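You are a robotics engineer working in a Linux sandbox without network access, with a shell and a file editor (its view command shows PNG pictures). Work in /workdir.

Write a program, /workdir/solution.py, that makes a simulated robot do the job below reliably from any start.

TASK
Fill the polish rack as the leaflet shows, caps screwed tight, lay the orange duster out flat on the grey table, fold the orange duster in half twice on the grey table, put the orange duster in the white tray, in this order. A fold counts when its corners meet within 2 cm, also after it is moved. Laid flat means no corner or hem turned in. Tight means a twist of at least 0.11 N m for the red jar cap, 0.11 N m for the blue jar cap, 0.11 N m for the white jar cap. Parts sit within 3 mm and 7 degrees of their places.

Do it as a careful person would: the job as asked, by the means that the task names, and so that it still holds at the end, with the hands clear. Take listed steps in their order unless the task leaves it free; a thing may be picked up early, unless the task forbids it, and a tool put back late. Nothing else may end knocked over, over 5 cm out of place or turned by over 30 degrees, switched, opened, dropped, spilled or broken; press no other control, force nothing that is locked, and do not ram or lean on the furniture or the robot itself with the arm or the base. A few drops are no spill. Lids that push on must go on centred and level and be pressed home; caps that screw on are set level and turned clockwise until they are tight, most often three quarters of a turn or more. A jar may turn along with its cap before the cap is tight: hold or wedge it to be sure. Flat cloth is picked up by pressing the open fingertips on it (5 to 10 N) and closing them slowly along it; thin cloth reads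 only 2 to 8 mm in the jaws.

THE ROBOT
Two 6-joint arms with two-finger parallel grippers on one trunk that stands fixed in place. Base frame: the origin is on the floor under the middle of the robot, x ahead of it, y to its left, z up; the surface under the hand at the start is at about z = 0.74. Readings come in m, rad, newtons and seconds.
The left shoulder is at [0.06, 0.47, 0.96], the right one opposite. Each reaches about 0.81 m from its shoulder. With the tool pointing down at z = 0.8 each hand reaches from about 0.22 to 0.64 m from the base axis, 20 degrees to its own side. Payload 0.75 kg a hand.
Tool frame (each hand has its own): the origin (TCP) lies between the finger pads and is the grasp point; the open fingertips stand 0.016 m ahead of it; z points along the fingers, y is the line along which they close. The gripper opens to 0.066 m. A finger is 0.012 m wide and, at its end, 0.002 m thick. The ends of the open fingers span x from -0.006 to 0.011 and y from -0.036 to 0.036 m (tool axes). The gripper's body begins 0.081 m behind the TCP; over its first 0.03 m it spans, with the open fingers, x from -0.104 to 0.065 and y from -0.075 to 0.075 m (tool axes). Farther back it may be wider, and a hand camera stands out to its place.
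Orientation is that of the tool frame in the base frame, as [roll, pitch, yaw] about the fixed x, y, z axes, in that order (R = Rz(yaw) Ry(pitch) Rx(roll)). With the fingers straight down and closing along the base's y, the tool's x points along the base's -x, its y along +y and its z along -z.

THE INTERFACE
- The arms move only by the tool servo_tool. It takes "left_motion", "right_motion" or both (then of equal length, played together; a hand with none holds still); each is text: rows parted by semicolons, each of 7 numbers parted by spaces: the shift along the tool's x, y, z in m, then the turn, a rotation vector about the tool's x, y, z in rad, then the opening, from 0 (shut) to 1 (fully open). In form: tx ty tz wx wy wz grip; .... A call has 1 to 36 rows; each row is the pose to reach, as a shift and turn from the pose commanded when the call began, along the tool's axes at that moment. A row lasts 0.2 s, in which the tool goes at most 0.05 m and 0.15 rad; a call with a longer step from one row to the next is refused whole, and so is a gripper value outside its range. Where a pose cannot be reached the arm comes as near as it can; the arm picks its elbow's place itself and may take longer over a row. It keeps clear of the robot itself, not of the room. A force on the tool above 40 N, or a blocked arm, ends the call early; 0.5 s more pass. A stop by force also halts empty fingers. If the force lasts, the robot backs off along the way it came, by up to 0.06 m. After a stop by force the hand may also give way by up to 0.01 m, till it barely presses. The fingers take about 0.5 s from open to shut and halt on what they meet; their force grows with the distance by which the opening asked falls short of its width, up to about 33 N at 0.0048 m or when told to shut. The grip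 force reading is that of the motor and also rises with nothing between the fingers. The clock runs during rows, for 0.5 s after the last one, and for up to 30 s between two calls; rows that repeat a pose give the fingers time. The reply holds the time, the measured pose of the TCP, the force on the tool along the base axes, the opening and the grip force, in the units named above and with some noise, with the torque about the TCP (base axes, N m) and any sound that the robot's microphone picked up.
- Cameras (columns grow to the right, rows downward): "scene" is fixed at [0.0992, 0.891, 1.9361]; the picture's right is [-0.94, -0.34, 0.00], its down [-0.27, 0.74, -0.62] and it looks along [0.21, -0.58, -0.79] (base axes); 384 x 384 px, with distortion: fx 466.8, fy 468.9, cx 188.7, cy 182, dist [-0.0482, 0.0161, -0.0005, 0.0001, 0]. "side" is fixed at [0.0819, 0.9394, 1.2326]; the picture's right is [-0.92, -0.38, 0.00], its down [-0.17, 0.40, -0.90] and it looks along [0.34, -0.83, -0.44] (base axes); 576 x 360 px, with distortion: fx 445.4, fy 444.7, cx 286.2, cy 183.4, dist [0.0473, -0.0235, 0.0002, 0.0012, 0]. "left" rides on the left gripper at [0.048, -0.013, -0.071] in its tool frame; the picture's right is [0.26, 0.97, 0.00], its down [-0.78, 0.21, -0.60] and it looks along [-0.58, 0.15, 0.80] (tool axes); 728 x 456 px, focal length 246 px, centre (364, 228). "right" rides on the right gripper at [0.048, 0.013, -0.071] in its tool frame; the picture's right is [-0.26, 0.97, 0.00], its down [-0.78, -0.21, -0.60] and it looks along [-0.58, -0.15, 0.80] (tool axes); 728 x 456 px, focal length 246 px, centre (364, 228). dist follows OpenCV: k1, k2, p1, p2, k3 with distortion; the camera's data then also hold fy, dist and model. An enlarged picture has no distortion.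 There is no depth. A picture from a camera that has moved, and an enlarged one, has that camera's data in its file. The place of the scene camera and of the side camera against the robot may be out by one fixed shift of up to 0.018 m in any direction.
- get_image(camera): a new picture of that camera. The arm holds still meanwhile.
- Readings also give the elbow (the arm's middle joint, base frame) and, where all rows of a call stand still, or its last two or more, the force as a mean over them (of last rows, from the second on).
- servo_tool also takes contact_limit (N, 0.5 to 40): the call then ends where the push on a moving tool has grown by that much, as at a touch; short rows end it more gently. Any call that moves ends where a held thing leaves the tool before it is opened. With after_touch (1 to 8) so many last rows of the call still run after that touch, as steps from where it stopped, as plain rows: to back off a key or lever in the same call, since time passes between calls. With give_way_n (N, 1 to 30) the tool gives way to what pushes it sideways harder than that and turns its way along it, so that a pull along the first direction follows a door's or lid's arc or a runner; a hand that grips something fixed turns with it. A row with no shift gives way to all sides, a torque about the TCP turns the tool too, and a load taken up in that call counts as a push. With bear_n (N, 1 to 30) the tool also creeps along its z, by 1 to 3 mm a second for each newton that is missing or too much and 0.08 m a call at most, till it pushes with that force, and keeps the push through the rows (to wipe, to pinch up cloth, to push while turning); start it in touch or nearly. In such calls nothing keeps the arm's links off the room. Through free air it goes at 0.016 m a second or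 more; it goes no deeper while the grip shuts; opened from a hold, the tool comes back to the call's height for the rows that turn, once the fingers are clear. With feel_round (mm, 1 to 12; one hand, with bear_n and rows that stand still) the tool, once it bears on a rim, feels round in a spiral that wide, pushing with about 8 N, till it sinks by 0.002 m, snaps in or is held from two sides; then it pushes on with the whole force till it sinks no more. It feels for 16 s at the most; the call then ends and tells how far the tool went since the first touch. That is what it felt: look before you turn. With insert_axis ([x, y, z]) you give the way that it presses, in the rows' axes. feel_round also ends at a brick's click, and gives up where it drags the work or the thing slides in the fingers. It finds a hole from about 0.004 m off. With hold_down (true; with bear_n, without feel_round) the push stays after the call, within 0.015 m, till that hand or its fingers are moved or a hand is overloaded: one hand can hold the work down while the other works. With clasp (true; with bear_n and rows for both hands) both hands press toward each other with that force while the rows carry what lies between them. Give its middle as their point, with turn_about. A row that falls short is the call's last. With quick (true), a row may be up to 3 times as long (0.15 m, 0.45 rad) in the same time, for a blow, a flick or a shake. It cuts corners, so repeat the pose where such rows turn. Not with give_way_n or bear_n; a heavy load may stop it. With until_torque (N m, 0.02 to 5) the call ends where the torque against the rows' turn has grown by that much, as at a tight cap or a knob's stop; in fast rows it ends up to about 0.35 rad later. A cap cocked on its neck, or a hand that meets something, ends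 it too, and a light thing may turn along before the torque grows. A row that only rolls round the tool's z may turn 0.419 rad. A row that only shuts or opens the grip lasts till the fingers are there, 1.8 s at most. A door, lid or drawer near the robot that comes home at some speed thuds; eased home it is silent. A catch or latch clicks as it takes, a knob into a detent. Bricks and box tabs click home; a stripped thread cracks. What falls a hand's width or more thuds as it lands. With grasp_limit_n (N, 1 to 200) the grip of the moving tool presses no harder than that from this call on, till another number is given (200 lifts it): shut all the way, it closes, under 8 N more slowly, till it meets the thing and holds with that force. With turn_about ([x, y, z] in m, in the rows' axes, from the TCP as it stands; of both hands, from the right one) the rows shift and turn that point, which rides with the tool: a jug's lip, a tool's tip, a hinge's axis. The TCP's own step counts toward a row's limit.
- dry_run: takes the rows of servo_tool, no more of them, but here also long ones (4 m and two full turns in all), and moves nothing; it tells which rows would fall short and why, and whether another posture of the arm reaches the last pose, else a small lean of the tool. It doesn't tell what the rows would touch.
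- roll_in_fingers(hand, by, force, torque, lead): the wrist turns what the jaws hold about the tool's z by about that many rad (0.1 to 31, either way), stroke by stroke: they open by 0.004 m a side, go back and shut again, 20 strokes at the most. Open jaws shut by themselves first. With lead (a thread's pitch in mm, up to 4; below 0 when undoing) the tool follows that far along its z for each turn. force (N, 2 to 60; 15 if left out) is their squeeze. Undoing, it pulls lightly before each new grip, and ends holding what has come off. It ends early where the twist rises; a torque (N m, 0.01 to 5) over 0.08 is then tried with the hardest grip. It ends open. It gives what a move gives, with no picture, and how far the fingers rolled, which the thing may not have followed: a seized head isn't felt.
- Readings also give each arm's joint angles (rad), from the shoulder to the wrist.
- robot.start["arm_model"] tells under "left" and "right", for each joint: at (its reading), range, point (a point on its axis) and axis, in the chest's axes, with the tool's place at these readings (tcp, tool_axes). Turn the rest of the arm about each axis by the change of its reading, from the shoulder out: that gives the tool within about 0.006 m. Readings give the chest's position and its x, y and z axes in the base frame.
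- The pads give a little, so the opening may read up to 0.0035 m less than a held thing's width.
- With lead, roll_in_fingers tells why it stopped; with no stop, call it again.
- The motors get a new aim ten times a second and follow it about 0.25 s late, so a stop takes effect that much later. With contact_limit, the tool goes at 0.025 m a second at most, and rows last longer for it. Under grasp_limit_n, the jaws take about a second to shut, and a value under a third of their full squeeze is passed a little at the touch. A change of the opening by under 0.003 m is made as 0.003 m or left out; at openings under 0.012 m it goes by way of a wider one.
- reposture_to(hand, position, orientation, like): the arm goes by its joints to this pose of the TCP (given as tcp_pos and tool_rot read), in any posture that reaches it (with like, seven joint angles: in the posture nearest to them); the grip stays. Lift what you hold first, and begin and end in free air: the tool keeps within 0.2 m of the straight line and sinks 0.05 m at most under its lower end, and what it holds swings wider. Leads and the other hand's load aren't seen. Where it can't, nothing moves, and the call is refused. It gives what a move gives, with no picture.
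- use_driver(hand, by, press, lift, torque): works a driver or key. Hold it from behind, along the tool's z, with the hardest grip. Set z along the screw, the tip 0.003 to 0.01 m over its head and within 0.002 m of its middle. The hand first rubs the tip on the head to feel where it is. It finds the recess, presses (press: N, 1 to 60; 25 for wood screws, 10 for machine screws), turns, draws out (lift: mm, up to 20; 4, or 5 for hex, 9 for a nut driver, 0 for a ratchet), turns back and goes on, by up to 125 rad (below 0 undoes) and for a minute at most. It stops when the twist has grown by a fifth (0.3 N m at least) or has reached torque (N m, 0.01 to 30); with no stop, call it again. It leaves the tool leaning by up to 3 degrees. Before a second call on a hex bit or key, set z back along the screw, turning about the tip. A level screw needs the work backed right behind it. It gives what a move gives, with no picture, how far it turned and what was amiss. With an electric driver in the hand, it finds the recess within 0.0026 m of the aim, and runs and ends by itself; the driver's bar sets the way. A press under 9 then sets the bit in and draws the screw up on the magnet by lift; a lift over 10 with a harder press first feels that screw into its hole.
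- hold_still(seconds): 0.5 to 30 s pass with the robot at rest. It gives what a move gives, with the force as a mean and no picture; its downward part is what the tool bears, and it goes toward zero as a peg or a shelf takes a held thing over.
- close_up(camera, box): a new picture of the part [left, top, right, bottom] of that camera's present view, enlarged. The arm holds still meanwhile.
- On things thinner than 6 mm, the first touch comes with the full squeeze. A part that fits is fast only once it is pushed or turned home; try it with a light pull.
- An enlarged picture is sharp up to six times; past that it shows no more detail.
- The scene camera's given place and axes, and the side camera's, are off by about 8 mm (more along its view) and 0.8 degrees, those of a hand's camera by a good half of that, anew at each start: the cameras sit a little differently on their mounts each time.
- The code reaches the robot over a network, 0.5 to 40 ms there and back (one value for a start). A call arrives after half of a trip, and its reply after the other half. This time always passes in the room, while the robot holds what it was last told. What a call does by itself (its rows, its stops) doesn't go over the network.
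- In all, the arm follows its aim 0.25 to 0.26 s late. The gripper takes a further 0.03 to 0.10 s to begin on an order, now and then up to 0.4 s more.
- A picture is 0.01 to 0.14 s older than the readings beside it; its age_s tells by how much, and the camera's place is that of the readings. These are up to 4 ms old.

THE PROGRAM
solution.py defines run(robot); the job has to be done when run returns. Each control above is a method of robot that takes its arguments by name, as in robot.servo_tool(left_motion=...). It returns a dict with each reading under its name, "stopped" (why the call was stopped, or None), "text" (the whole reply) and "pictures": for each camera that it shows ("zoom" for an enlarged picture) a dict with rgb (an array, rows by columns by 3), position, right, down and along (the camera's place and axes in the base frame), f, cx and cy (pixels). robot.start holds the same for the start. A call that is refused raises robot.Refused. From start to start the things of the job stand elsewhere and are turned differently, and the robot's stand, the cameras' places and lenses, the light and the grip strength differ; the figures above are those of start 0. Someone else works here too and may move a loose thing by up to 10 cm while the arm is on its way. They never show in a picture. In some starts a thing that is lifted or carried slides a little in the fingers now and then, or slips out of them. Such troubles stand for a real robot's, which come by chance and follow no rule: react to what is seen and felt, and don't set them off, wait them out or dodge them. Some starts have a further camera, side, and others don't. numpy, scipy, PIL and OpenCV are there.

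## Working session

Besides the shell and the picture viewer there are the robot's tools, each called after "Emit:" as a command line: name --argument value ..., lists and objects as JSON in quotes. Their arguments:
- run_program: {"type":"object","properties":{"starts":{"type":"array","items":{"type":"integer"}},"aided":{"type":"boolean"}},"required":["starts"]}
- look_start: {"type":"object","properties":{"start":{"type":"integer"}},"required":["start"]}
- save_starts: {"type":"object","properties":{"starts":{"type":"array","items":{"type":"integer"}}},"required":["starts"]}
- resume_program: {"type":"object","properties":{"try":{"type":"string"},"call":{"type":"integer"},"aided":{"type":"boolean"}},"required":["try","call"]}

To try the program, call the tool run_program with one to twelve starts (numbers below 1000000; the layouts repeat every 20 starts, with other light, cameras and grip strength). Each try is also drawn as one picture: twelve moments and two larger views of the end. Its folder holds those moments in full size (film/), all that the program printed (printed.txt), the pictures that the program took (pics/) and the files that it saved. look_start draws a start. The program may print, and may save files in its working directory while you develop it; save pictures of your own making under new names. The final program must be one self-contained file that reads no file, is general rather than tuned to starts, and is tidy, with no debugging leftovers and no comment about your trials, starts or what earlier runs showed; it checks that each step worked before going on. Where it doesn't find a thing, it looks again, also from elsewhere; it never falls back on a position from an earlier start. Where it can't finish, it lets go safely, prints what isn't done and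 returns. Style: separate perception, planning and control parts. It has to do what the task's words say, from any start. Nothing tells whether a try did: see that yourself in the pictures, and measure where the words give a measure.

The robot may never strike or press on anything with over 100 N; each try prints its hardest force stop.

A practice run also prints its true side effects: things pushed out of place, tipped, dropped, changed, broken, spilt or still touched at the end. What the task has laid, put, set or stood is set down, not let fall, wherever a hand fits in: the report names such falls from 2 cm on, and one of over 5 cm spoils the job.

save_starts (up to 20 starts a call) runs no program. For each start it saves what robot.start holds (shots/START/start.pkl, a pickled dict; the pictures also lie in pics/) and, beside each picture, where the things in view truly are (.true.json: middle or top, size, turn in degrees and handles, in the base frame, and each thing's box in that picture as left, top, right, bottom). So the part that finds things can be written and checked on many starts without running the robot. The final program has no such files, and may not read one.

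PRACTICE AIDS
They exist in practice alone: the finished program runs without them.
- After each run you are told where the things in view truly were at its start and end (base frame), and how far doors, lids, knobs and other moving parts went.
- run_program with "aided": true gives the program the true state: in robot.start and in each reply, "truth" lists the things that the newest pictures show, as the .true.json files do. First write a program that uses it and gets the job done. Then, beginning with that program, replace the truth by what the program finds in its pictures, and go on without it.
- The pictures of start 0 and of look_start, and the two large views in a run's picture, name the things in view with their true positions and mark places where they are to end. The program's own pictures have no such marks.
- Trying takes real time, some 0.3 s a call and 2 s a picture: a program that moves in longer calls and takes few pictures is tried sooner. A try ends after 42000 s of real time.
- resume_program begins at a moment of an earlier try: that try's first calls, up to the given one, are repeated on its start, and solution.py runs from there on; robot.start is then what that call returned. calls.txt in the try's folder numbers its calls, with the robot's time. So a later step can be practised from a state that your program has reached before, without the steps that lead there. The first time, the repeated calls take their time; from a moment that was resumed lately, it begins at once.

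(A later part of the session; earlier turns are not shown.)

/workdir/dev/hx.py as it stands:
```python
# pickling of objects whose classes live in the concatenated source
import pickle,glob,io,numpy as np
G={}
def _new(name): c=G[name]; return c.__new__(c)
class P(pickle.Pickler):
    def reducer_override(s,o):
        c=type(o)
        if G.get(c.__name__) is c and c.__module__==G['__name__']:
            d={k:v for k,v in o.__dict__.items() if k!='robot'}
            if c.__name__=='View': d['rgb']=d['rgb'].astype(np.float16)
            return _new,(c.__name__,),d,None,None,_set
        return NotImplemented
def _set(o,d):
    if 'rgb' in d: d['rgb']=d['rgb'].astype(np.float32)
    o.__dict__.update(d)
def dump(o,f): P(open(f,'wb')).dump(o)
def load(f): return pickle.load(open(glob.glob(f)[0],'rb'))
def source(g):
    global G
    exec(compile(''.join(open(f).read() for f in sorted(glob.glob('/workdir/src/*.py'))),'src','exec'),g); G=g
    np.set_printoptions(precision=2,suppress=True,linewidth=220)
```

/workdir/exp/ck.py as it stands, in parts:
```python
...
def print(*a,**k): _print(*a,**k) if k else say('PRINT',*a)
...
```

```bash
cd /workdir && cat src/a_geometry.py src/b_control.py
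```

```text
"""Fill the polish rack, then spread, fold and put away the duster.

The file has five parts: geometry, control, perception, planning and the job itself.
Lengths are in metres and angles in radians. Poses are 4 x 4 matrices in the base frame.
"""
import copy
import itertools
from dataclasses import dataclass

import cv2
import numpy as np
from scipy.optimize import least_squares
from scipy.spatial.transform import Rotation

# ======================================================================================
# Geometry
# ======================================================================================

X, Y, Z = np.eye(3)
TABLE = 0.74
MAT = TABLE + 0.006
FINGERTIP = 0.016
FULL_OPENING = 0.066


class Setback(Exception):
    """A step did not work out."""


def rot(vector):
    return cv2.Rodrigues(np.asarray(vector, float))[0]


def rotvec(matrix):
    return Rotation.from_matrix(matrix).as_rotvec()


def pose(rotation=np.eye(3), position=(0, 0, 0)):
    frame = np.eye(4)
    frame[:3, :3], frame[:3, 3] = rotation, position
    return frame


def nudge(twist):
    """The pose given by three shifts and a rotation vector."""
    return pose(rot(twist[3:6]), twist[:3])


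def inv(frame):
    return pose(frame[:3, :3].T, -frame[:3, :3].T @ frame[:3, 3])


def apply(frame, points):
    return np.asarray(points, float) @ frame[:3, :3].T + frame[:3, 3]


def shifted(frame, shift):
    return pose(frame[:3, :3], frame[:3, 3] + shift)


def norm(vectors):
    return np.linalg.norm(vectors, axis=-1)


def unit(vectors):
    return vectors / np.maximum(norm(vectors), 1e-12)[..., None]


def wrap(angle, period=2 * np.pi):
    return (angle + period / 2) % period - period / 2


def angle_between(a, b):
    return np.arccos(np.clip(unit(a) @ unit(b), -1, 1))


def turning(a, b):
    """The least rotation that takes the direction a to the direction b."""
    return rot(unit(np.cross(a, b)) * angle_between(a, b))


def bearing(vector):
    return np.arctan2(vector[1], vector[0])


def heading(angle):
    return np.array([np.cos(angle), np.sin(angle), 0.0])


def at_height(point, z):
    return np.array([point[0], point[1], z])


def downward(yaw=0.0, lean=0.0, toward=None):
    """Fingers down and turned by yaw, then leaned so that they point to the bearing `toward`."""
    toward = yaw if toward is None else toward
    return rot(lean * heading(toward - np.pi / 2)) @ rot(yaw * Z) @ np.diag([-1.0, 1.0, -1.0])


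def rectangle(x, y, length, width, z):
    return np.array([[x + a * length / 2, y + b * width / 2, z] for a, b in ((-1, -1), (1, -1), (1, 1), (-1, 1))])


def ring(radius, z):
    return np.array([radius * heading(angle) + z * Z for angle in np.linspace(0, 2 * np.pi, 40, endpoint=False)])


def rounded_box(length, width, height, radius):
    """Points on a box with rounded edges that stands on the origin."""
    octant = unit(np.array(list(itertools.product(range(3), repeat=3))[1:], float))
    corner = np.array([length, width, height]) / 2 - radius + radius * octant
    return np.vstack([corner * signs for signs in itertools.product((-1, 1), repeat=3)]) + height / 2 * Z


def along_outline(corners, spacing):
    """Evenly spread points on a closed polygon, and the polygon's direction at each."""
    sides = np.roll(corners, -1, axis=0) - corners
    ends = np.cumsum(norm(sides))
    count = max(4, round(ends[-1] / spacing))
    way = (np.arange(count) + 0.5) * ends[-1] / count
    side = np.searchsorted(ends, way)
    directions = unit(sides[side])
    return corners[side] + sides[side] - directions * (ends[side] - way)[:, None], directions


# ======================================================================================
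# Control
# ======================================================================================

JOINTS = [0, 1, 3, 4, 5, 6]
FRICTION = np.array([2.0, 15.0, 6.5, 1.5, 3.0, 2.0]) / 1000
ROW_SECONDS = 0.2
MOST_ROWS = 27


class Arm:
    """One arm's kinematics, its calibration and its latest readings."""

    def __init__(self, side, start):
        model = start["arm_model"][side]
        points = np.array(model["point"])[JOINTS] + start["chest position"]
        self.side = side
        self.sense = np.sign(model["axis"][0][2])
        self.shoulder = points[1]
        self.upper = norm(points[2] - points[1])
        self.fore = norm(points[4] - points[2])
        self.hand = norm(np.add(model["tcp"], start["chest position"]) - points[4])
        self.crook = angle_between(points[2] - points[1], Z) * np.sign(points[2][0] - points[1][0]) - model["at"][1]
        self.low, self.high = np.array(model["range"])[JOINTS].T + [[0.04], [-0.04]]
        self.low[2], self.low[4] = self.crook + 0.3, 0.15
        self.errors = np.zeros(15)
        self.lag, self.friction, self.reversals = np.zeros(6), FRICTION, np.zeros(6)
        self.read(start)
        self.grip = min(1.0, self.opening / FULL_OPENING)
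        self.mount = inv(self.reported) @ camera_pose(start["pictures"][side])

    def read(self, reply):
        turn = Rotation.from_euler("xyz", reply[self.side + "_tool_rot"]).as_matrix()
        self.reported = pose(turn, reply[self.side + "_tcp_pos"])
        self.joints = self.inverse(self.reported)
        self.opening = reply[self.side + "_opening"]
        self.force = np.array(reply[self.side + "_ft_force"])
        self.twist = reply[self.side + "_moment"][2]

    def forward(self, q):
        waist = rot(self.sense * q[0] * Z)
        elbow = self.shoulder + waist @ rot((q[1] + self.crook) * Y) @ Z * self.upper
        forearm = waist @ rot((q[1] + q[2]) * Y)
        tool = forearm @ rot(self.sense * q[3] * Z) @ rot(q[4] * Y) @ rot(self.sense * q[5] * Z)
        return pose(tool, elbow + forearm[:, 2] * self.fore + tool[:, 2] * self.hand)

    def inverse(self, frame):
        wrist = frame[:3, 3] - self.hand * frame[:3, 2] - self.shoulder
        cosine = (wrist @ wrist - self.upper ** 2 - self.fore ** 2) / (2 * self.upper * self.fore)
        bend = np.arccos(np.clip(cosine, -1, 1))
        rise = angle_between(wrist, Z) - np.arctan2(self.fore * np.sin(bend), self.upper + self.fore * np.cos(bend))
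        rest = (rot(bearing(wrist) * Z) @ rot((rise + bend) * Y)).T @ frame[:3, :3]
        return np.array([self.sense * bearing(wrist), rise - self.crook, bend + self.crook,
                         self.sense * bearing(rest[:, 2]), angle_between(rest[:, 2], Z),
                         self.sense * np.arctan2(rest[2, 1], -rest[2, 0])])

    def true_tool(self, joints, errors):
        """The errors are six joint offsets, a shift of the whole arm and a twist of the camera's mount."""
        return shifted(self.forward(joints + errors[:6]), errors[6:9])

    def true_mount(self, errors):
        return nudge(errors[9:]) @ self.mount

    @property
    def tool(self):
        return self.true_tool(self.joints, self.errors)

    def solve(self, frame):
        """The joint readings at which the tool truly has this pose."""
        return self.inverse(shifted(frame, -self.errors[6:9])) - self.errors[:6]

    def reaches(self, frame, margin=0.05):
        joints = self.solve(frame)
        return bool(np.all(joints > self.low + margin) and np.all(joints < self.high - margin)
                    and abs(joints[3]) < 1.7)

    def bearing_to(self, point):
        return bearing(np.asarray(point)[:2] - self.shoulder[:2])

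    def route(self, frames, count):
        """Joint readings for `count` even steps along straight lines through the frames."""
        frames = [self.tool, *frames]
        rolls = [self.solve(frame)[5] for frame in frames]
        route = []
        for progress in np.linspace(0, len(frames) - 1, count + 1)[1:]:
            k = min(int(progress), len(frames) - 2)
            a, b, share = frames[k], frames[k + 1], progress - k
            turn = rot(rotvec(turning(a[:3, 2], b[:3, 2])) * share) @ a[:3, :3]
            joints = self.solve(pose(turn, a[:3, 3] + share * (b[:3, 3] - a[:3, 3])))
            joints[5] = rolls[k] + share * (rolls[k + 1] - rolls[k])
            route.append(np.clip(joints, self.low, self.high))
        return np.array(route)

    def rows_for_one_call(self, route):
        """How much of a route fits in one call, whose rows must neither turn too far nor need too much halving."""
        turns = [self.forward(joints)[:3, :3] for joints in [self.joints, *route[:MOST_ROWS]]]
        whole, steps = (norm([rotvec(a.T @ b) for a, b in pairs]) for pairs in (itertools.product(turns[:1], turns[1:]), zip(turns, turns[1:])))
        rows = np.cumsum(2 ** np.ceil(np.log2(np.maximum(steps / 0.135, 1))))
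        return max(1, int(np.sum((np.maximum.accumulate(whole) < 2.0) & (rows <= MOST_ROWS))))

    def lead(self, route):
        """How far each command has to run ahead of the route to overcome the joints' friction."""
        resting = np.abs(route - self.joints).max(axis=0) < 0.0003
        lag, leads = np.where(resting, np.clip(self.lag, -self.friction / 2, self.friction / 2), self.lag), []
        for step in np.diff(np.vstack([self.joints, route]), axis=0):
            lag = np.clip(lag + step * self.friction / 0.0008, -self.friction, self.friction)
            leads.append(lag)
        return np.array(leads)

    def note_arrival(self, start, former_lag, goal, lead):
        """Corrects the lag after a free move, and learns the friction from short moves in which a joint turned back."""
        short = np.abs(goal - start).max() < 0.12
        if short:
            turned_back = former_lag * lead < -0.3 * self.friction ** 2
            self.reversals = self.reversals + turned_back
            gain = turned_back * np.maximum(0.15, 1 / (1.5 + self.reversals))
            overshoot = (self.joints - goal) * np.sign(lead)
            self.friction = np.clip(self.friction - gain * overshoot, 0.001, 2 * FRICTION + 0.003)
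        expected = np.clip(np.where(np.abs(self.joints - start) > 0.003, np.sign(lead), self.lag), -self.friction, self.friction)
        self.lag = expected + 0.25 * short * (self.lag - expected)

    def aimed(self, point, target, way):
        """The pose that has a point of the tool at the target, after a shift along the way and a swing across it.

        The swing is left to the wrist, which has less friction than the shoulder and the elbow.
        """
        joints = self.solve(shifted(self.tool, (target - apply(self.tool, point)) @ way * way))
        bend = joints[2] - self.joints[2]
        if abs(bend) < 0.014:
            joints += bend * np.array([0, 0.5, -1, 0, 0.5, 0])
        return self.swung(self.true_tool(joints, self.errors), point, target)

    def swung(self, frame, point, target):
        """A pose turned about the wrist so that a point of the tool lies in line with the target."""
        here, wrist = apply(frame, [point, -self.hand * Z])
        swing = turning(here - wrist, target - wrist)
        return pose(swing, wrist - swing @ wrist) @ frame


class Body:
    """Both arms: turns poses into the robot's calls and keeps the readings up to date."""

    def __init__(self, robot):
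        self.robot = robot
        self.left, self.right = self.arms = [Arm(side, robot.start) for side in ("left", "right")]

    def call(self, control, **arguments):
        try:
            reply = getattr(self.robot, control)(**arguments)
        except self.robot.Refused as refusal:
            raise Setback(f"{control} was refused: {refusal}") from refusal
        if "left_tcp_pos" in reply:
            for arm in self.arms:
                arm.read(reply)
        return reply

    def servo(self, rows, **options):
        """Plays rows of seven numbers, given for each arm; steps that are too long are halved."""
        tables = np.array([[[0, 0, 0, 0, 0, 0, arm.grip], *table] for arm, table in rows.items()])
        while True:
            steps = np.diff(tables, axis=1)
            long = np.flatnonzero(np.any((norm(steps[..., :3]) > 0.049) | (norm(steps[..., 3:6]) > 0.147), axis=0))
            if not len(long):
                break
            tables = np.insert(tables, long + 1, tables[:, long] + steps[:, long] / 2, axis=1)
        motions = {arm.side + "_motion": "; ".join(" ".join(f"{value:.5f}" for value in row) for row in table[1:])
                   for arm, table in zip(rows, tables)}
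        aims = [arm.inverse(arm.forward(arm.joints + arm.lag) @ nudge(table[-1])) for arm, table in zip(rows, tables)]
        reply = self.call("servo_tool", **motions, **options)
        for arm, table, aim in zip(rows, tables, aims):
            arm.grip, arm.lag = table[-1, 6], np.zeros(6) if reply["stopped"] else wrap(aim - arm.joints)
        return reply

    def play(self, routes, grip=None, rest=0, pressing=False, **options):
        """Follows joint routes; returns why the robot stopped early, if it did."""
        while len(next(iter(routes.values()))):
            count = min(arm.rows_for_one_call(route) for arm, route in routes.items())
            rows, moves = {}, {}
            for arm, route in routes.items():
                leads = arm.lead(route[:count])
                origin = inv(arm.forward(arm.joints + arm.lag))
                steps = [origin @ arm.forward(joints) for joints in route[:count] + leads]
                steps += steps[-1:] * (rest if count == len(route) else 0)
                rows[arm] = [[*step[:3, 3], *rotvec(step[:3, :3]), arm.grip if grip is None else grip] for step in steps]
                moves[arm] = arm.joints, arm.lag, route[count - 1], leads[-1]
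            stopped = self.servo(rows, **options)["stopped"]
            if stopped:
                return stopped
            for arm in [] if pressing else routes:
                arm.note_arrival(*moves[arm])
            routes = {arm: route[count:] for arm, route in routes.items()}
        return None

    def follow(self, paths, speed=0.19, turn_rate=0.6, **options):
        """Takes each arm through its list of poses, all arms in step."""
        count = 1
        for arm, frames in paths.items():
            if not all(arm.reaches(frame, margin=-0.02) for frame in frames):
                raise Setback(f"the {arm.side} hand cannot reach {np.round(frames[-1][:3, 3], 3)}")
            tools = [arm.forward(joints) for joints in [arm.joints, *arm.route(frames, 6 * len(frames))]]
            for a, b in zip(tools, tools[1:]):
                seconds = max(norm(b[:3, 3] - a[:3, 3]) / speed, norm(rotvec(a[:3, :3].T @ b[:3, :3])) / turn_rate)
                count = max(count, int(np.ceil(6 * seconds / ROW_SECONDS)))
        count *= len(frames)
        return self.play({arm: arm.route(frames, count) for arm, frames in paths.items()}, **options)

    def move(self, goals, **options):
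        return self.follow({arm: [frame] for arm, frame in goals.items()}, **options)

    def line_up(self, arm, point, target, way, within=0.0008):
        """Brings a point of the tool onto the line that runs along the way through the target."""
        for _ in range(4):
            miss = target - apply(arm.tool, point)
            across = miss - miss @ way * way
            if norm(across) < within:
                return
            self.move({arm: arm.aimed(point, target - miss + across, way)}, rest=1)

    def creep(self, arm, point, target, way, gaps):
        """Takes a point of the tool along the way to a target, pausing at the gaps; returns how far it fell short."""
        for gap in gaps:
            if (target - apply(arm.tool, point)) @ way > gap + 0.001:
                self.move({arm: arm.aimed(point, target - gap * way, way)}, speed=0.03, rest=1)
            if (target - apply(arm.tool, point)) @ way > gap + 0.007:
                break
        return (target - apply(arm.tool, point)) @ way

    def stir_down(self, arm, point, target):
        """Lowers a point of the tool to a target in small circles, so that it does not stick on a chamfer."""
        start, goal = arm.joints, arm.solve(arm.aimed(point, target, -Z))
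        route = []
        for k, share in enumerate(np.linspace(0, 1, MOST_ROWS - 1)[1:]):
            frame = arm.true_tool(start + share * (goal - start), arm.errors)
            offset = 0.0018 * heading(0.4 * np.pi * k) * (share < 1)
            route.append(arm.solve(arm.swung(frame, point, apply(frame, point) + offset)))
        self.play({arm: np.array(route)}, rest=1, pressing=True)
        return (apply(arm.tool, point) - target)[2]

    def warm_up(self, arm):
        """Moves to and fro a little, from which the arm learns its joints' friction."""
        for shift in [[0.006, 0.008, 0.012], [-0.006, -0.008, -0.012]] * 3:
            self.move({arm: shifted(arm.tool, shift)}, speed=0.03, rest=1)

    def feel_in(self, arm):
        """Presses straight down and feels round until the held thing sinks into the hole under it."""
        axis = [float(value) for value in -arm.reported[2, :3]]
        self.servo({arm: [[0, 0, 0, 0, 0, 0, arm.grip]] * 3}, bear_n=6, feel_round=3, insert_axis=axis)
        arm.lag = np.zeros(6)

    def roll(self, arm, angle, lead=0.0, pace=0.14, **options):
        """Rolls the tool clockwise, advancing by `lead` for each radian; returns whether the robot stopped it."""
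        angles = np.linspace(0, angle, int(abs(angle) / pace) + 2)[1:]
        return bool(self.servo({arm: [[0, 0, lead * turn, 0, 0, turn, arm.grip] for turn in angles]}, **options)["stopped"])

    def set_grip(self, arms, opening, rows=2, **options):
        """Moves only the fingers, to an opening in metres."""
        grip = float(np.clip(opening / FULL_OPENING, 0, 1))
        return self.servo({arm: [[0, 0, 0, 0, 0, 0, grip]] * rows for arm in arms}, **options)

    def look(self, arm, points=None, margin=0.02):
        """A picture from the hand's camera, enlarged round the points if any are given."""
        if points is None:
            picture = self.call("get_image", camera=arm.side)["pictures"][arm.side]
        else:
            box = zoom_box(arm.tool @ arm.true_mount(arm.errors), points, margin)
            picture = self.call("close_up", camera=arm.side, box=box)["pictures"]["zoom"]
        return View(picture, arm)
```

```bash
cd /workdir && cat src/i_hands.py src/g_cloth.py src/f_table.py dev/harness.py
```

```text
# The hand as boxes in the tool's frame: the rail, the camera, the bracket, the wrist, the fingers' roots and their ends.
HAND = np.array([[[-40, -78, -125], [40, 78, -81]], [[30, -30, -110], [66, 30, -65]], [[-112, -35, -180], [-30, 35, -95]],
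                 [[-45, -45, -260], [45, 45, -125]], [[-16, -55, -81], [16, 55, -30]], [[-8, -35, -30], [8, 35, 16]]]) / 1000
HAND_SKIN = np.array([low + (high - low) * [a, b, c] for low, high in HAND for a in np.linspace(0, 1, 4)
                      for b in np.linspace(0, 1, 4) for c in (0, 0.5, 1) if {0, 1} & {a, b}])
LEANS = np.array(sorted(([a, b, 0] for a in np.arange(-15, 16) * 0.08 for b in np.arange(-15, 16) * 0.08), key=norm))
UPRIGHT = np.zeros(3)
PINCH_WIDTH = 0.042
STAND = (pose(), (0.35, 1.3, 0.855))


def tip_of(frame):
    return apply(frame, FINGERTIP * Z)


def yaw_of(frame):
    return bearing(-turning(frame[:3, 2], -Z) @ frame[:3, 0])


def lean_of(frame):
    """A level vector that points the way the fingers lean and is as long as the lean's angle."""
    return unit(frame[:3, 2] * [1, 1, 0]) * angle_between(frame[:3, 2], -Z)


def at_tip(tip, yaw, lean):
    turn = downward(yaw, norm(lean), bearing(lean))
    return pose(turn, tip - FINGERTIP * turn[:, 2])


def hand_gap(a, b):
    """The least distance between two hands."""
    points = np.vstack([apply(inv(a) @ b, HAND_SKIN), apply(inv(b) @ a, HAND_SKIN)])[:, None]
    return norm(np.maximum(np.maximum(HAND[:, 0] - points, points - HAND[:, 1]), 0)).min()


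def usable(arm, frame, boxes):
    """Whether a pose is in reach, with the wrist well bent and the hand clear of the robot's stand, the table and the boxes."""
    if not (arm.reaches(frame, 0.08) and arm.solve(frame)[4] > 0.3):
        return False
    body = apply(frame, HAND_SKIN[HAND_SKIN[:, 2] < -0.02])
    return body[:, 2].min() > TABLE + 0.004 and clearance(body, [STAND, *boxes]) > 0.008


def stances(arm, tip, yaw, lean, boxes, count=40):
    """The usable poses with the fingertips at a point that lean most nearly as wished, each with a cost."""
    frames = ((extra @ extra, at_tip(tip, yaw, lean + extra)) for extra in LEANS if norm(lean + extra) < 1.2)
    found = list(itertools.islice((option for option in frames if usable(arm, option[1], boxes)), count))
    if not found:
        raise Setback(f"the {arm.side} hand cannot reach {np.round(tip, 2)}")
    return found


def pinch_stances(arm, inner, inward, slack, width, boxes, turn=0.0, tilts=(0.0,)):
    """Poses with one fingertip at `inner` and the other outward of it, give or take `slack`, each with a cost.

    The wrist keeps room for a later `turn`. A tilt makes the fingers point that much inward.
    """
    found = []
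    for stray, half in itertools.product(np.unique(np.linspace(-slack, slack, 9)), (-np.pi / 2, np.pi / 2)):
        closing = heading(bearing(inward) + stray)
        tip, yaw = inner - width / 2 * closing, bearing(closing) + half
        roll = wrap(yaw - arm.bearing_to(tip))
        if clearance([inner, inner - width * closing], boxes) < 0.014:
            continue
        for lean, tilt in itertools.product(np.arange(-0.6, 0.95, 0.1), tilts) if max(abs(roll), abs(roll + turn)) < 2.4 else []:
            frame = at_tip(tip, yaw, lean * heading(yaw) + tilt * closing)
            if usable(arm, frame, boxes) and arm.reaches(shifted(frame, 0.06 * Z)):
                found.append((0.6 * stray ** 2 + 0.5 * lean ** 2 + 2 * abs(tilt - tilts[0]) + 0.05 * (abs(roll) + abs(roll + turn)), frame))
    if not found:
        raise Setback(f"the {arm.side} hand cannot pinch at {np.round(inner, 2)}")
    return found


def within_reach(arm, point):
    """The point, or else the nearest one that the arm can hold its fingertips at."""
    outward = (point - arm.shoulder) * [1, 1, 0]
    return point - unit(outward) * max(0, norm(outward) - np.interp(point[2], [TABLE, TABLE + 0.2, TABLE + 0.4], [0.67, 0.75, 0.71]))


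def cheapest(options):
    """From each arm's (cost, pose) options, the cheapest choice in which the hands keep apart; also gives its cost."""
    for choice in sorted(itertools.product(*options.values()), key=lambda choice: sum(cost for cost, _ in choice)):
        frames = [frame for _, frame in choice]
        if len(frames) == 1 or hand_gap(*frames) > 0.04:
            return dict(zip(options, frames)), sum(cost for cost, _ in choice)
    raise Setback("the hands would be in each other's way")


def plan_hem_pinch(arms, spread, boxes):
    """Chooses two places on the crumpled duster for the hands, if there are any.

    Returns the hands' poses, how far apart to draw them, and how far left of the hem's middle they then are.
    """
    best = (0,)
    for merit, handles, length in spread.handle_pairs()[:8]:
        for sense in (1, -1):
            span = sense * (handles[0][0] - handles[1][0])
            turn = wrap(np.pi / 2 - bearing(span))
            if abs(turn) > 1.8 or merit < best[0]:
                continue
            try:
                frames, cost = cheapest({arm: pinch_stances(arm, *handle, PINCH_WIDTH, boxes, turn, (0, 0.15))
                                         for arm, handle in zip(arms, handles[::sense])})
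            except Setback:
                continue
            offset = 0 if length else sense * max(0, 0.225 - norm(span)) / 2
            best = max(best, (merit * np.exp(-0.2 * cost - 0.05 * abs(turn)), frames, length, offset), key=lambda plan: plan[0])
    return best[1:]


# ======================================================================================
# Perception: the duster
# ======================================================================================

SIDE = 0.27
THICKNESS = 0.004
STEP = 0.002


def orangeness(colours, white):
    """Above zero for the duster's colour, below it for everything else."""
    red, green, blue = np.moveaxis(colours / white + 0.01, -1, 0)
    return np.minimum(np.log(red / green) - 0.31, np.log(green / blue) - 0.12)


def evenly_spaced(outline):
    """A closed outline, smoothed, running anticlockwise in steps of STEP."""
    if np.cross(outline, np.roll(outline, -1, axis=0))[:, 2].sum() < 0:
        outline = outline[::-1]
    outline = np.mean([np.roll(outline, shift, axis=0) for shift in range(-2, 3)], axis=0)
    way = np.r_[0, np.cumsum(norm(np.diff(outline, axis=0)))]
    return np.column_stack([np.interp(np.arange(0, way[-1] + STEP / 2, STEP), way, values) for values in outline.T])


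class Spread:
    """The duster's outline, as far as all the views agree on it."""

    def __init__(self, views, z=TABLE + THICKNESS):
        self.chart = chart = Chart((0.15, -0.7), (0.85, 0.6), z, 0.0015)
        seen = np.array([view.sees(chart.points, 0.02) for view in views])
        orange = np.array([orangeness(view.colours(chart.points), view.white()) > 0 for view in views]) & seen
        mask = (orange.any(axis=0) & (orange == seen).all(axis=0)).astype(np.uint8)
        mask = cv2.morphologyEx(cv2.morphologyEx(mask, cv2.MORPH_CLOSE, np.ones((3, 3))), cv2.MORPH_OPEN, np.ones((3, 3)))
        contours, _ = cv2.findContours(mask, cv2.RETR_EXTERNAL, cv2.CHAIN_APPROX_NONE)
        contour = max(contours, key=cv2.contourArea, default=np.zeros((1, 1, 2), np.int32))
        self.area = cv2.contourArea(contour) * chart.cell ** 2
        self.outline = evenly_spaced(chart.place(contour[:, 0]))
        self.mask = cv2.drawContours(np.zeros_like(mask), [contour], -1, 1, cv2.FILLED)
        self.centre = chart.points[self.mask > 0].mean(axis=0)
        blind = cv2.dilate((~seen.any(axis=0)).astype(np.uint8), np.ones((7, 7)))
        self.unseen = self.outline[pixels(blind, chart.cells(self.outline) + 0.5) > 0]

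    def at(self, index):
        return self.outline[np.asarray(index) % len(self.outline)]

    def angles(self, reach):
        """The outline's inner angle at each of its points, measured over `reach` steps to either side."""
        ahead, behind = (np.roll(self.outline, shift, axis=0) - self.outline for shift in (-reach, reach))
        return (bearing(behind.T) - bearing(ahead.T)) % (2 * np.pi)

    def tips(self):
        """The outline's sharp points: their indices, and how much each looks like a corner of the duster."""
        near, middle, far = (self.angles(reach) for reach in (8, 14, 20))
        sharpness = near + middle
        sharpest = np.min([np.roll(sharpness, shift) for shift in range(-10, 11)], axis=0)
        found = np.flatnonzero((sharpness == sharpest) & (middle < 2.3))
        misfit = ((near - 1.75) / 0.5) ** 2 + ((middle - 1.65) / 0.45) ** 2 + ((far - 1.6) / 0.5) ** 2
        return found, np.exp(-misfit[found] / 2)

    def inward(self, index):
        return unit(np.cross(Z, self.at(index + 5) - self.at(index - 5)))

    def corners(self):
        """The far left, far right, near left and near right corners of a squarish outline."""
        ahead = heading(wrap(np.radians(cv2.minAreaRect(self.outline[:, :2].astype(np.float32))[2]), np.pi / 2))
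        return self.outline[[np.argmax(self.outline @ (a * ahead + b * np.cross(Z, ahead))) for a in (1, -1) for b in (1, -1)]]

    def is_rectangle(self, depth, width, tolerance):
        far_left, far_right, near_left, near_right = self.corners()
        spans = [far_left - near_left, far_right - near_right, far_left - far_right, near_left - near_right,
                 far_left - near_right, far_right - near_left]
        wanted = np.repeat([depth, width, np.hypot(depth, width)], 2)
        return not len(self.unseen) and np.all(np.abs(norm(spans) - wanted) < tolerance) and self.area > 0.94 * depth * width

    def corner_near(self, point, within):
        """The sharp corner that shows nearest to a point, or None."""
        indices, likeness = self.tips()
        corners = [corner for corner in self.at(indices[likeness > 0.3])
                   if norm(self.unseen - corner).min(initial=1) > 0.008 and norm((corner - point)[:2]) < within]
        return min(corners, key=lambda corner: norm(corner - point), default=None)

    def handle(self, index, corner):
        """Where the inner fingertip lands for a pinch at a corner or a hem, the way inward, and its leeway."""
        inward = unit(unit(self.at(index + 12) - self.at(index)) + unit(self.at(index - 12) - self.at(index))) if corner else self.inward(index)
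        return at_height(self.at(index) + (0.031 if corner else 0.024) * inward, TABLE), inward, 0.95 if corner else 0.6

    def handle_pairs(self):
        """Pairs of places that may lie on one hem, the likeliest first.

        Each comes with its merit and with how far apart the hands may draw it. The first place is a corner.
        """
        (indices, likeness), found = self.tips(), []
        likeness = 0.1 + 0.9 * likeness
        for a, b in itertools.combinations(range(len(indices)), 2):
            chord, steps = norm(self.at(indices[a]) - self.at(indices[b])), indices[b] - indices[a]
            way = STEP * min(steps, len(self.outline) - steps)
            merit = likeness[a] * likeness[b] * (0.6 + 0.4 * np.exp(-((way - SIDE) / 0.03) ** 2)) * np.interp(chord, [0.1, 0.15, 0.28, 0.3], [0, 1, 1, 0.1])
            if merit > 0:
                found.append((merit, [self.handle(indices[k], True) for k in (a, b)], 0.22 if merit > 0.2 else chord - 0.02))
        for k, sense in itertools.product(range(len(indices)), (1, -1)):
            for steps in range(20, 132, 2):
                stretch = self.at(indices[k] + sense * np.arange(steps + 1)) - self.at(indices[k])
                if norm(np.cross(stretch, unit(stretch[-1]))).max() > 0.008:
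                    break
            if steps * STEP > 0.14:
                handles = [self.handle(indices[k], True), self.handle(indices[k] + sense * (steps - 14), False)]
                found.append((0.5 * likeness[k] * steps * STEP / SIDE, handles, 0))
        return sorted(found, key=lambda pair: -pair[0])


# ======================================================================================
# Perception: the dish, the tray and the free part of the table
# ======================================================================================

def tray_pattern(name, size, radius, insets, turns, likeness):
    bend = [radius * heading(angle) for angle in np.linspace(0, 2 * np.pi, 16, endpoint=False) + np.pi / 16]
    rims = [np.array([point + np.sign(point) * [size[0] / 2 - radius - inset, size[1] / 2 - radius - inset, 0] + size[2] * Z
                      for point in bend]) for inset in insets]
    return Pattern(name, size, Shape([], rims, 0.003), along_outline(rectangle(0, 0, *size), sum(size[:2]) / 3)[0], turns, likeness)


DISH = tray_pattern("dish", (0.21, 0.24, 0.03), 0.016, [0.0021], 2, lambda red, green, blue: np.clip(4 * (blue - red) / (blue + red), 0, 1))
TRAY = tray_pattern("tray", (0.215, 0.215, 0.025), 0.008, [0, 0.004], 4,
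                    lambda red, green, blue: np.clip(6 * (np.minimum(red, blue) - 1), -0.5, 1))


def find_tray(view, pattern, place, reach):
    """The pose of the dish or the tray within reach of a place, or None."""
    floor = np.vstack([along_outline(pattern.box(-inset)[:4], 0.01)[0] for inset in (0.02, 0.035, 0.05)]) + 0.004 * Z
    for guess in pattern.guesses(view, at_height(place, TABLE), reach):
        fit = fit_shape([view], pattern.shape, guess, (0.008, 0.005, 0.003), (0.03, 0.03, 1e-4, 1e-4, 1e-4, 0.2))
        points = apply(fit.frame, floor)
        colours, white = view.colours(points[view.sees(points)]), view.white()
        colours = colours[orangeness(colours, white) < 0] / white + 0.03
        if fit.visible > 0.6 and fit.matched > 0.2 and len(colours) > 30 and np.median(pattern.likeness(*colours.T)) > 0.4:
            return fit.frame
    return None


def bare_run(view, start, direction):
    """How far bare table stretches from a point, as the median over some lines side by side; None if out of sight."""
    steps = np.arange(0, 0.45, 0.002)
    lines = start + steps[:, None] * direction + np.linspace(-0.04, 0.04, 9)[:, None, None] * np.cross(Z, direction)
    seen = view.sees(lines)
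    ends = np.argmin(seen & np.all(np.abs(view.tints(lines)) < [0.12, 0.12, 0.45], axis=-1), axis=1)
    sure = seen[np.arange(len(ends)), np.minimum(ends + 3, len(steps) - 1)] & (ends > 0)
    return np.median(steps[ends[sure]]) if sure.sum() > 3 else None


import sys,time,os; sys.path.insert(0,'/workdir/dev')
import hx; hx.G=globals()
np.set_printoptions(precision=1,suppress=True,linewidth=220)
class D: n=0; clock=0; truth={}; t0=time.time(); f=open('out.txt','w'); reply=None; verbose=False; nv=0
def say(*a): print('[%d %.0fs/%.0f]'%(D.n,D.clock,time.time()-D.t0),*a,file=D.f,flush=True)
def mm(x): return np.round(np.asarray(x)*1000,1)
def dg(x): return np.round(np.degrees(x),1)
def diff(A,B): return '%s %s'%(mm(A[:3,3]-B[:3,3]),dg(rotvec(A[:3,:3]@B[:3,:3].T)))
_call=Body.call
def call(s,control,**kw):
    D.n+=1; r=_call(s,control,**kw); D.clock=r.get('clock',D.clock)
    if 'left_tcp_pos' in r: D.reply=r
    for t in r.get('truth') or []: D.truth[t['name']]=t
    short=[k for k in r if 'short' in k]
    if r.get('stopped') or short or D.verbose: say('  call',control,{k:v for k,v in kw.items() if 'motion' not in k},r.get('stopped'),[(k,r[k]) for k in short])
    return r
Body.call=call
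_play=Body.play
def play(s,routes,*a,**k):
    before={arm:(arm.joints.copy(),arm.lag.copy(),D.n) for arm in routes}; r=_play(s,routes,*a,**k)
    with open('moves.txt','a') as f:
        for arm,route in routes.items():
            if not r and not k.get('pressing') and D.n==before[arm][2]+1: print(int(arm.sense),*np.round(np.r_[before[arm][0],before[arm][1],route[-1],arm.joints,arm.lag,k.get('rest',0),len(route)],5),file=f)
    return r
Body.play=play
_look=Body.look
os.makedirs('v',exist_ok=True)
def look(s,*a,**k):
    v=_look(s,*a,**k); v.n=D.n; hx.dump(v,'v/%04d.pkl'%D.n); return v
Body.look=look
def snap(body,cam='scene',at=None,rad=.25):
    """dev picture from a fixed camera"""
    p=D.cams.get(cam) or D.cams['scene']; cam=cam if cam in D.cams else 'scene'
    if at is None: r=body.call('get_image',camera=cam); im=r['pictures'][cam]['rgb']
    else:
        d=np.array(at)-p['position']; z=d@p['along']; c=np.array([p['f']*(d@p['right'])/z+p['cx'],p['f']*(d@p['down'])/z+p['cy']]); q=p['f']*rad/z; H,W=p['rgb'].shape[:2]
        try: r=body.call('close_up',camera=cam,box=[int(x) for x in (max(0,c[0]-q),max(0,c[1]-q*H/W),min(W,c[0]+q),min(H,c[1]+q*H/W))]); im=r['pictures']['zoom']['rgb']
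        except Setback: return
    cv2.imwrite('v/%04d.png'%D.n,im[...,::-1])
def checkpoint(name,obj):
    hx.dump((obj,D.n,D.truth,D.cams),'ck_%s.pkl'%name); say('checkpoint',name,'at call',D.n)
def begin(robot):
    D.cams={k:v for k,v in robot.start['pictures'].items() if k in('scene','side')}
    for t in robot.start.get('truth') or []: D.truth[t['name']]=t
def restore(robot,run,name):
    obj,D.n,D.truth,D.cams=hx.load('/workdir/runs/%s*/ck_%s.pkl'%(run,name)); obj.body.robot=robot
    for a in obj.body.arms: a.friction=getattr(a,'friction',FRICTION); a.reversals=getattr(a,'reversals',np.zeros(6))
    return obj
def watch(name,show,owner=None):
    f=getattr(owner,name) if owner else globals()[name]
    def g(*a,**k):
        try: r=f(*a,**k)
        except Setback as e: say(name,'Setback',e); raise
        say(name,show(r,*a,**k)); return r
    if owner: setattr(owner,name,g)
    else: globals()[name]=g
def cloth_truth():
    d=D.truth.get('orange duster',{}); return (mm(d.get('own_corners',0)).astype(int).tolist(),'top',d.get('top_z'),'open',d.get('lies_open'))
def chart_png(views,sp=None,lo=(.22,-.3),hi=(.75,.35),z=TABLE+.004,marks=()):
    ch=Chart(lo,hi,z,.001); im=np.zeros(ch.points.shape,np.float32)
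    for v in views[::-1]: s=v.sees(ch.points); im[s]=(v.colours(ch.points)/v.white()*170)[s]
    im=np.clip(im,0,255).astype(np.uint8)
    if sp is not None: cv2.polylines(im,[ch.cells(sp.outline).astype(np.int32)],True,(0,255,0))
    for c in D.truth.get('orange duster',{}).get('own_corners',[]): cv2.circle(im,tuple(int(x) for x in ch.cells(c)),3,(0,0,255),-1)
    for c in marks: cv2.circle(im,tuple(int(x) for x in ch.cells(c)),4,(255,0,255),-1)
    cv2.imwrite('v/%04dc.png'%D.n,im.transpose(1,0,2)[::-1,::-1,::-1])
def run(robot):
    import traceback
    try: main(robot)
    except BaseException as e: say('EXC',repr(e)[:300],[(f.name,f.lineno) for f in traceback.extract_tb(e.__traceback__) if f.name not in('g','run','call','play')][-5:])
def part_truth(name):
    return [t for k,t in D.truth.items() if k.split()[0]==name.split()[0] and ('jar' in k or 'block' in k)][0]
def seat_error(p):
    t=part_truth(p.name); r=D.truth['beech polish rack']; c=apply(inv(rack_pose(*r['centre'][:2],np.radians(r['yaw']+90))),t['centre'])
    return mm(c-[POCKET_X,POCKETS[p.pocket],RACK_FLOOR+p.form.size[2]/2]),t['yaw']-r['yaw'],t['tilt'],{k:v for k,v in t.items() if k not in('name','box','centre','size','yaw','tilt','foot_top_z')},r['centre'][:2],r['yaw']
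```

```bash
cd /workdir; cat > /tmp/t.py <<'E'
import sys; sys.path.insert(0,'/workdir/dev'); import hx; hx.source(globals())
import glob
for n in (431,):
    o=hx.load(glob.glob('/workdir/runs/047*%d*/ck_f2.pkl'%n)[0]); print(o[2]['orange duster'])
E
python /tmp/t.py; ls runs | tail -8; cat l.sh; grep -n "def fold2" -A32 exp/cl3.py | cut -c1-220
```

```text
{'name': 'orange duster', 'centre': [0.368, 0.05, 0.758], 'corners': [[0.308, -0.033, 0.748], [0.41, -0.049, 0.744], [0.44, 0.092, 0.787], [0.317, 0.132, 0.757]], 'top_z': 0.797, 'own_corners': [[0.309, 0.01, 0.747], [0.325, 0.032, 0.742], [0.287, 0.014, 0.717], [0.308, -0.033, 0.748]], 'lies_open': 0.29}
046_start424
046_start425
047_start430
047_start431
047_start432
047_start433
047_start434
047_start435
#!/bin/bash
# l.sh RUN [from-pattern]: compact log, optionally from the first line matching a pattern
for f in /workdir/runs/$1*/out.txt; do echo "== $(basename $(dirname $f))"; sed -E 's/array//g; s/np\.float64//g; s/ [0-9]+s\/[0-9]+\]//; s/[(),\x27]//g; s/ +/ /g; s/\[ /[/g; s/^\[//' $f | awk -v p="$2" 'p==""||$0~p{on=1} on'; done
60:def fold2(body,sp,arm,along=.045,short=.034,H=.1,endz=.02):
61-    fl,fr,nl,nr=corners_of(sp); c=(fl+fr+nl+nr)/4
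62-    (sn,sf),(dn,df)=((nr,fr),(nl,fl)) if arm is body.right else ((nl,fl),(nr,fr))
63-    u=unit(dn-sn); e=unit(np.cross(u,Z)); e*=np.sign(e@(sf-sn)); other=body.arms[arm is body.left]
64-    if along: src,d,inner,width,tilt=sn+along*unit(sf-sn),u,.025,.036,.28
65-    else: src,d,inner,width,tilt=sn,unit(u+e),.032,.044,.1
66-    y0=near_yaw(arm,src,bearing(d)-np.pi/2)
67-    if not along: y0=arm.bearing_to(dn)+wrap(bearing(u)-np.pi/2-arm.bearing_to(dn),np.pi); y0+=wrap(bearing(d)-bearing(u))
68-    G=stance(arm,at_height(src+(inner-width/2)*d,TABLE+.004),y0,tilt*d); say(describe(G))
69-    body.move({other:parking(other),arm:shifted(G,.06*Z)},grip=1)
70-    q=edge_at(body,arm,src,d) if along else refine(body,arm,src); G=shifted(G,(q-src)*[1,1,0])
71-    pinch2(body,{arm:G},width=width,depth=.004); p0=tip_of(arm.tool)
72-    def way(ss):
73-        e1=unit(df-dn); u1=np.cross(e1,Z); u1*=np.sign(u1@u); y1=y0+2*wrap(bearing(u)-np.pi/2-y0,np.pi)+wrap(bearing(u1)-bearing(u))
74-        p1=at_height(dn+(along or .008)*e1-short*u1,TABLE+endz)
75-        return {arm:[stance(arm,p0+(p1-p0)*s+H*(2*np.sqrt(s*(1-s)) if s>.5 else np.sin(np.pi*s))*Z,y0+(y1-y0)*min(1,s/.8),tilt*d*(1-s)-.3*s*u) for s in ss]}
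76-    body.follow(way([.05,.15]),speed=.1); close_look(body,[arm]); state(body,' lifted',[arm])
77-    body.follow(way([.3,.45,.6]),speed=.12); snap(body,'side',c+.05*Z,.2)
78-    v=body.look(arm,[dn,df],.04); s2=Spread([v],TABLE+.007); e0=unit(df-dn); P=s2.outline; t=(P-dn)@e0; off=(P-dn)@u
79-    ok=(t>.02)&(t<norm(df-dn)-.025)&(np.abs(off)<.03)
80-    if len(s2.unseen): ok&=norm(P[:,None]-s2.unseen).min(1)>.004
81-    k=np.polyfit(t[ok],off[ok],1); say('edge',ok.sum(),mm(k[1]),dg(k[0])); w=norm(df-dn); dn=dn+k[1]*u; df=df+(k[1]+k[0]*w)*u
82-    body.follow(way([.7,.8,.9,.96]),speed=.1); body.look(arm,[dn,df],.03); body.follow(way([1]),speed=.06); snap(body,'side',c+.05*Z,.2); state(body,' laid',[arm]); say(describe(arm.tool),mm(dn),mm(df))
83-    body.set_grip([arm],.025,1); withdraw(body,[arm],[u]); snap(body,'side',c+.02*Z,.2)
84-
85-def to_tray(body,sp,tray,tyaw,tilt=.55,width=.06,inset=.016):
86-    L,arm=body.arms; fl,fr,nl,nr=corners_of(sp); c=(fl+fr+nl+nr)/4; p=(nr+fr)/2; u=unit(np.cross(Z,fr-nr))
87-    y0=near_yaw(arm,p,bearing(u)-np.pi/2); G=stance(arm,at_height(p+inset*u,TABLE+.02),y0,tilt*u); say(describe(G))
88-    body.move({L:parking(L),arm:shifted(G,.07*Z)},grip=1); body.look(arm,[p],.08)
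89-    pinch2(body,{arm:G},width=width,depth=.001,look=2); p0=tip_of(arm.tool); snap(body,'side',c+.02*Z,.2)
90-    body.follow({arm:[stance(arm,p0+.03*Z+.005*u,y0,tilt*u),stance(arm,p0+.09*Z+.03*u,y0,.3*u),stance(arm,p0+.17*Z+.06*u,y0,.1*u)]},speed=.1); state(body,' lifted',[arm]); snap(body,'side',c+.08*Z,.2)
91-    v=heading(tyaw); y1=y0+wrap(tyaw-bearing(u))
92-    def at(d,h,l): return stance(arm,at_height(tray+d*v,TABLE+h),y1,l*v)
```

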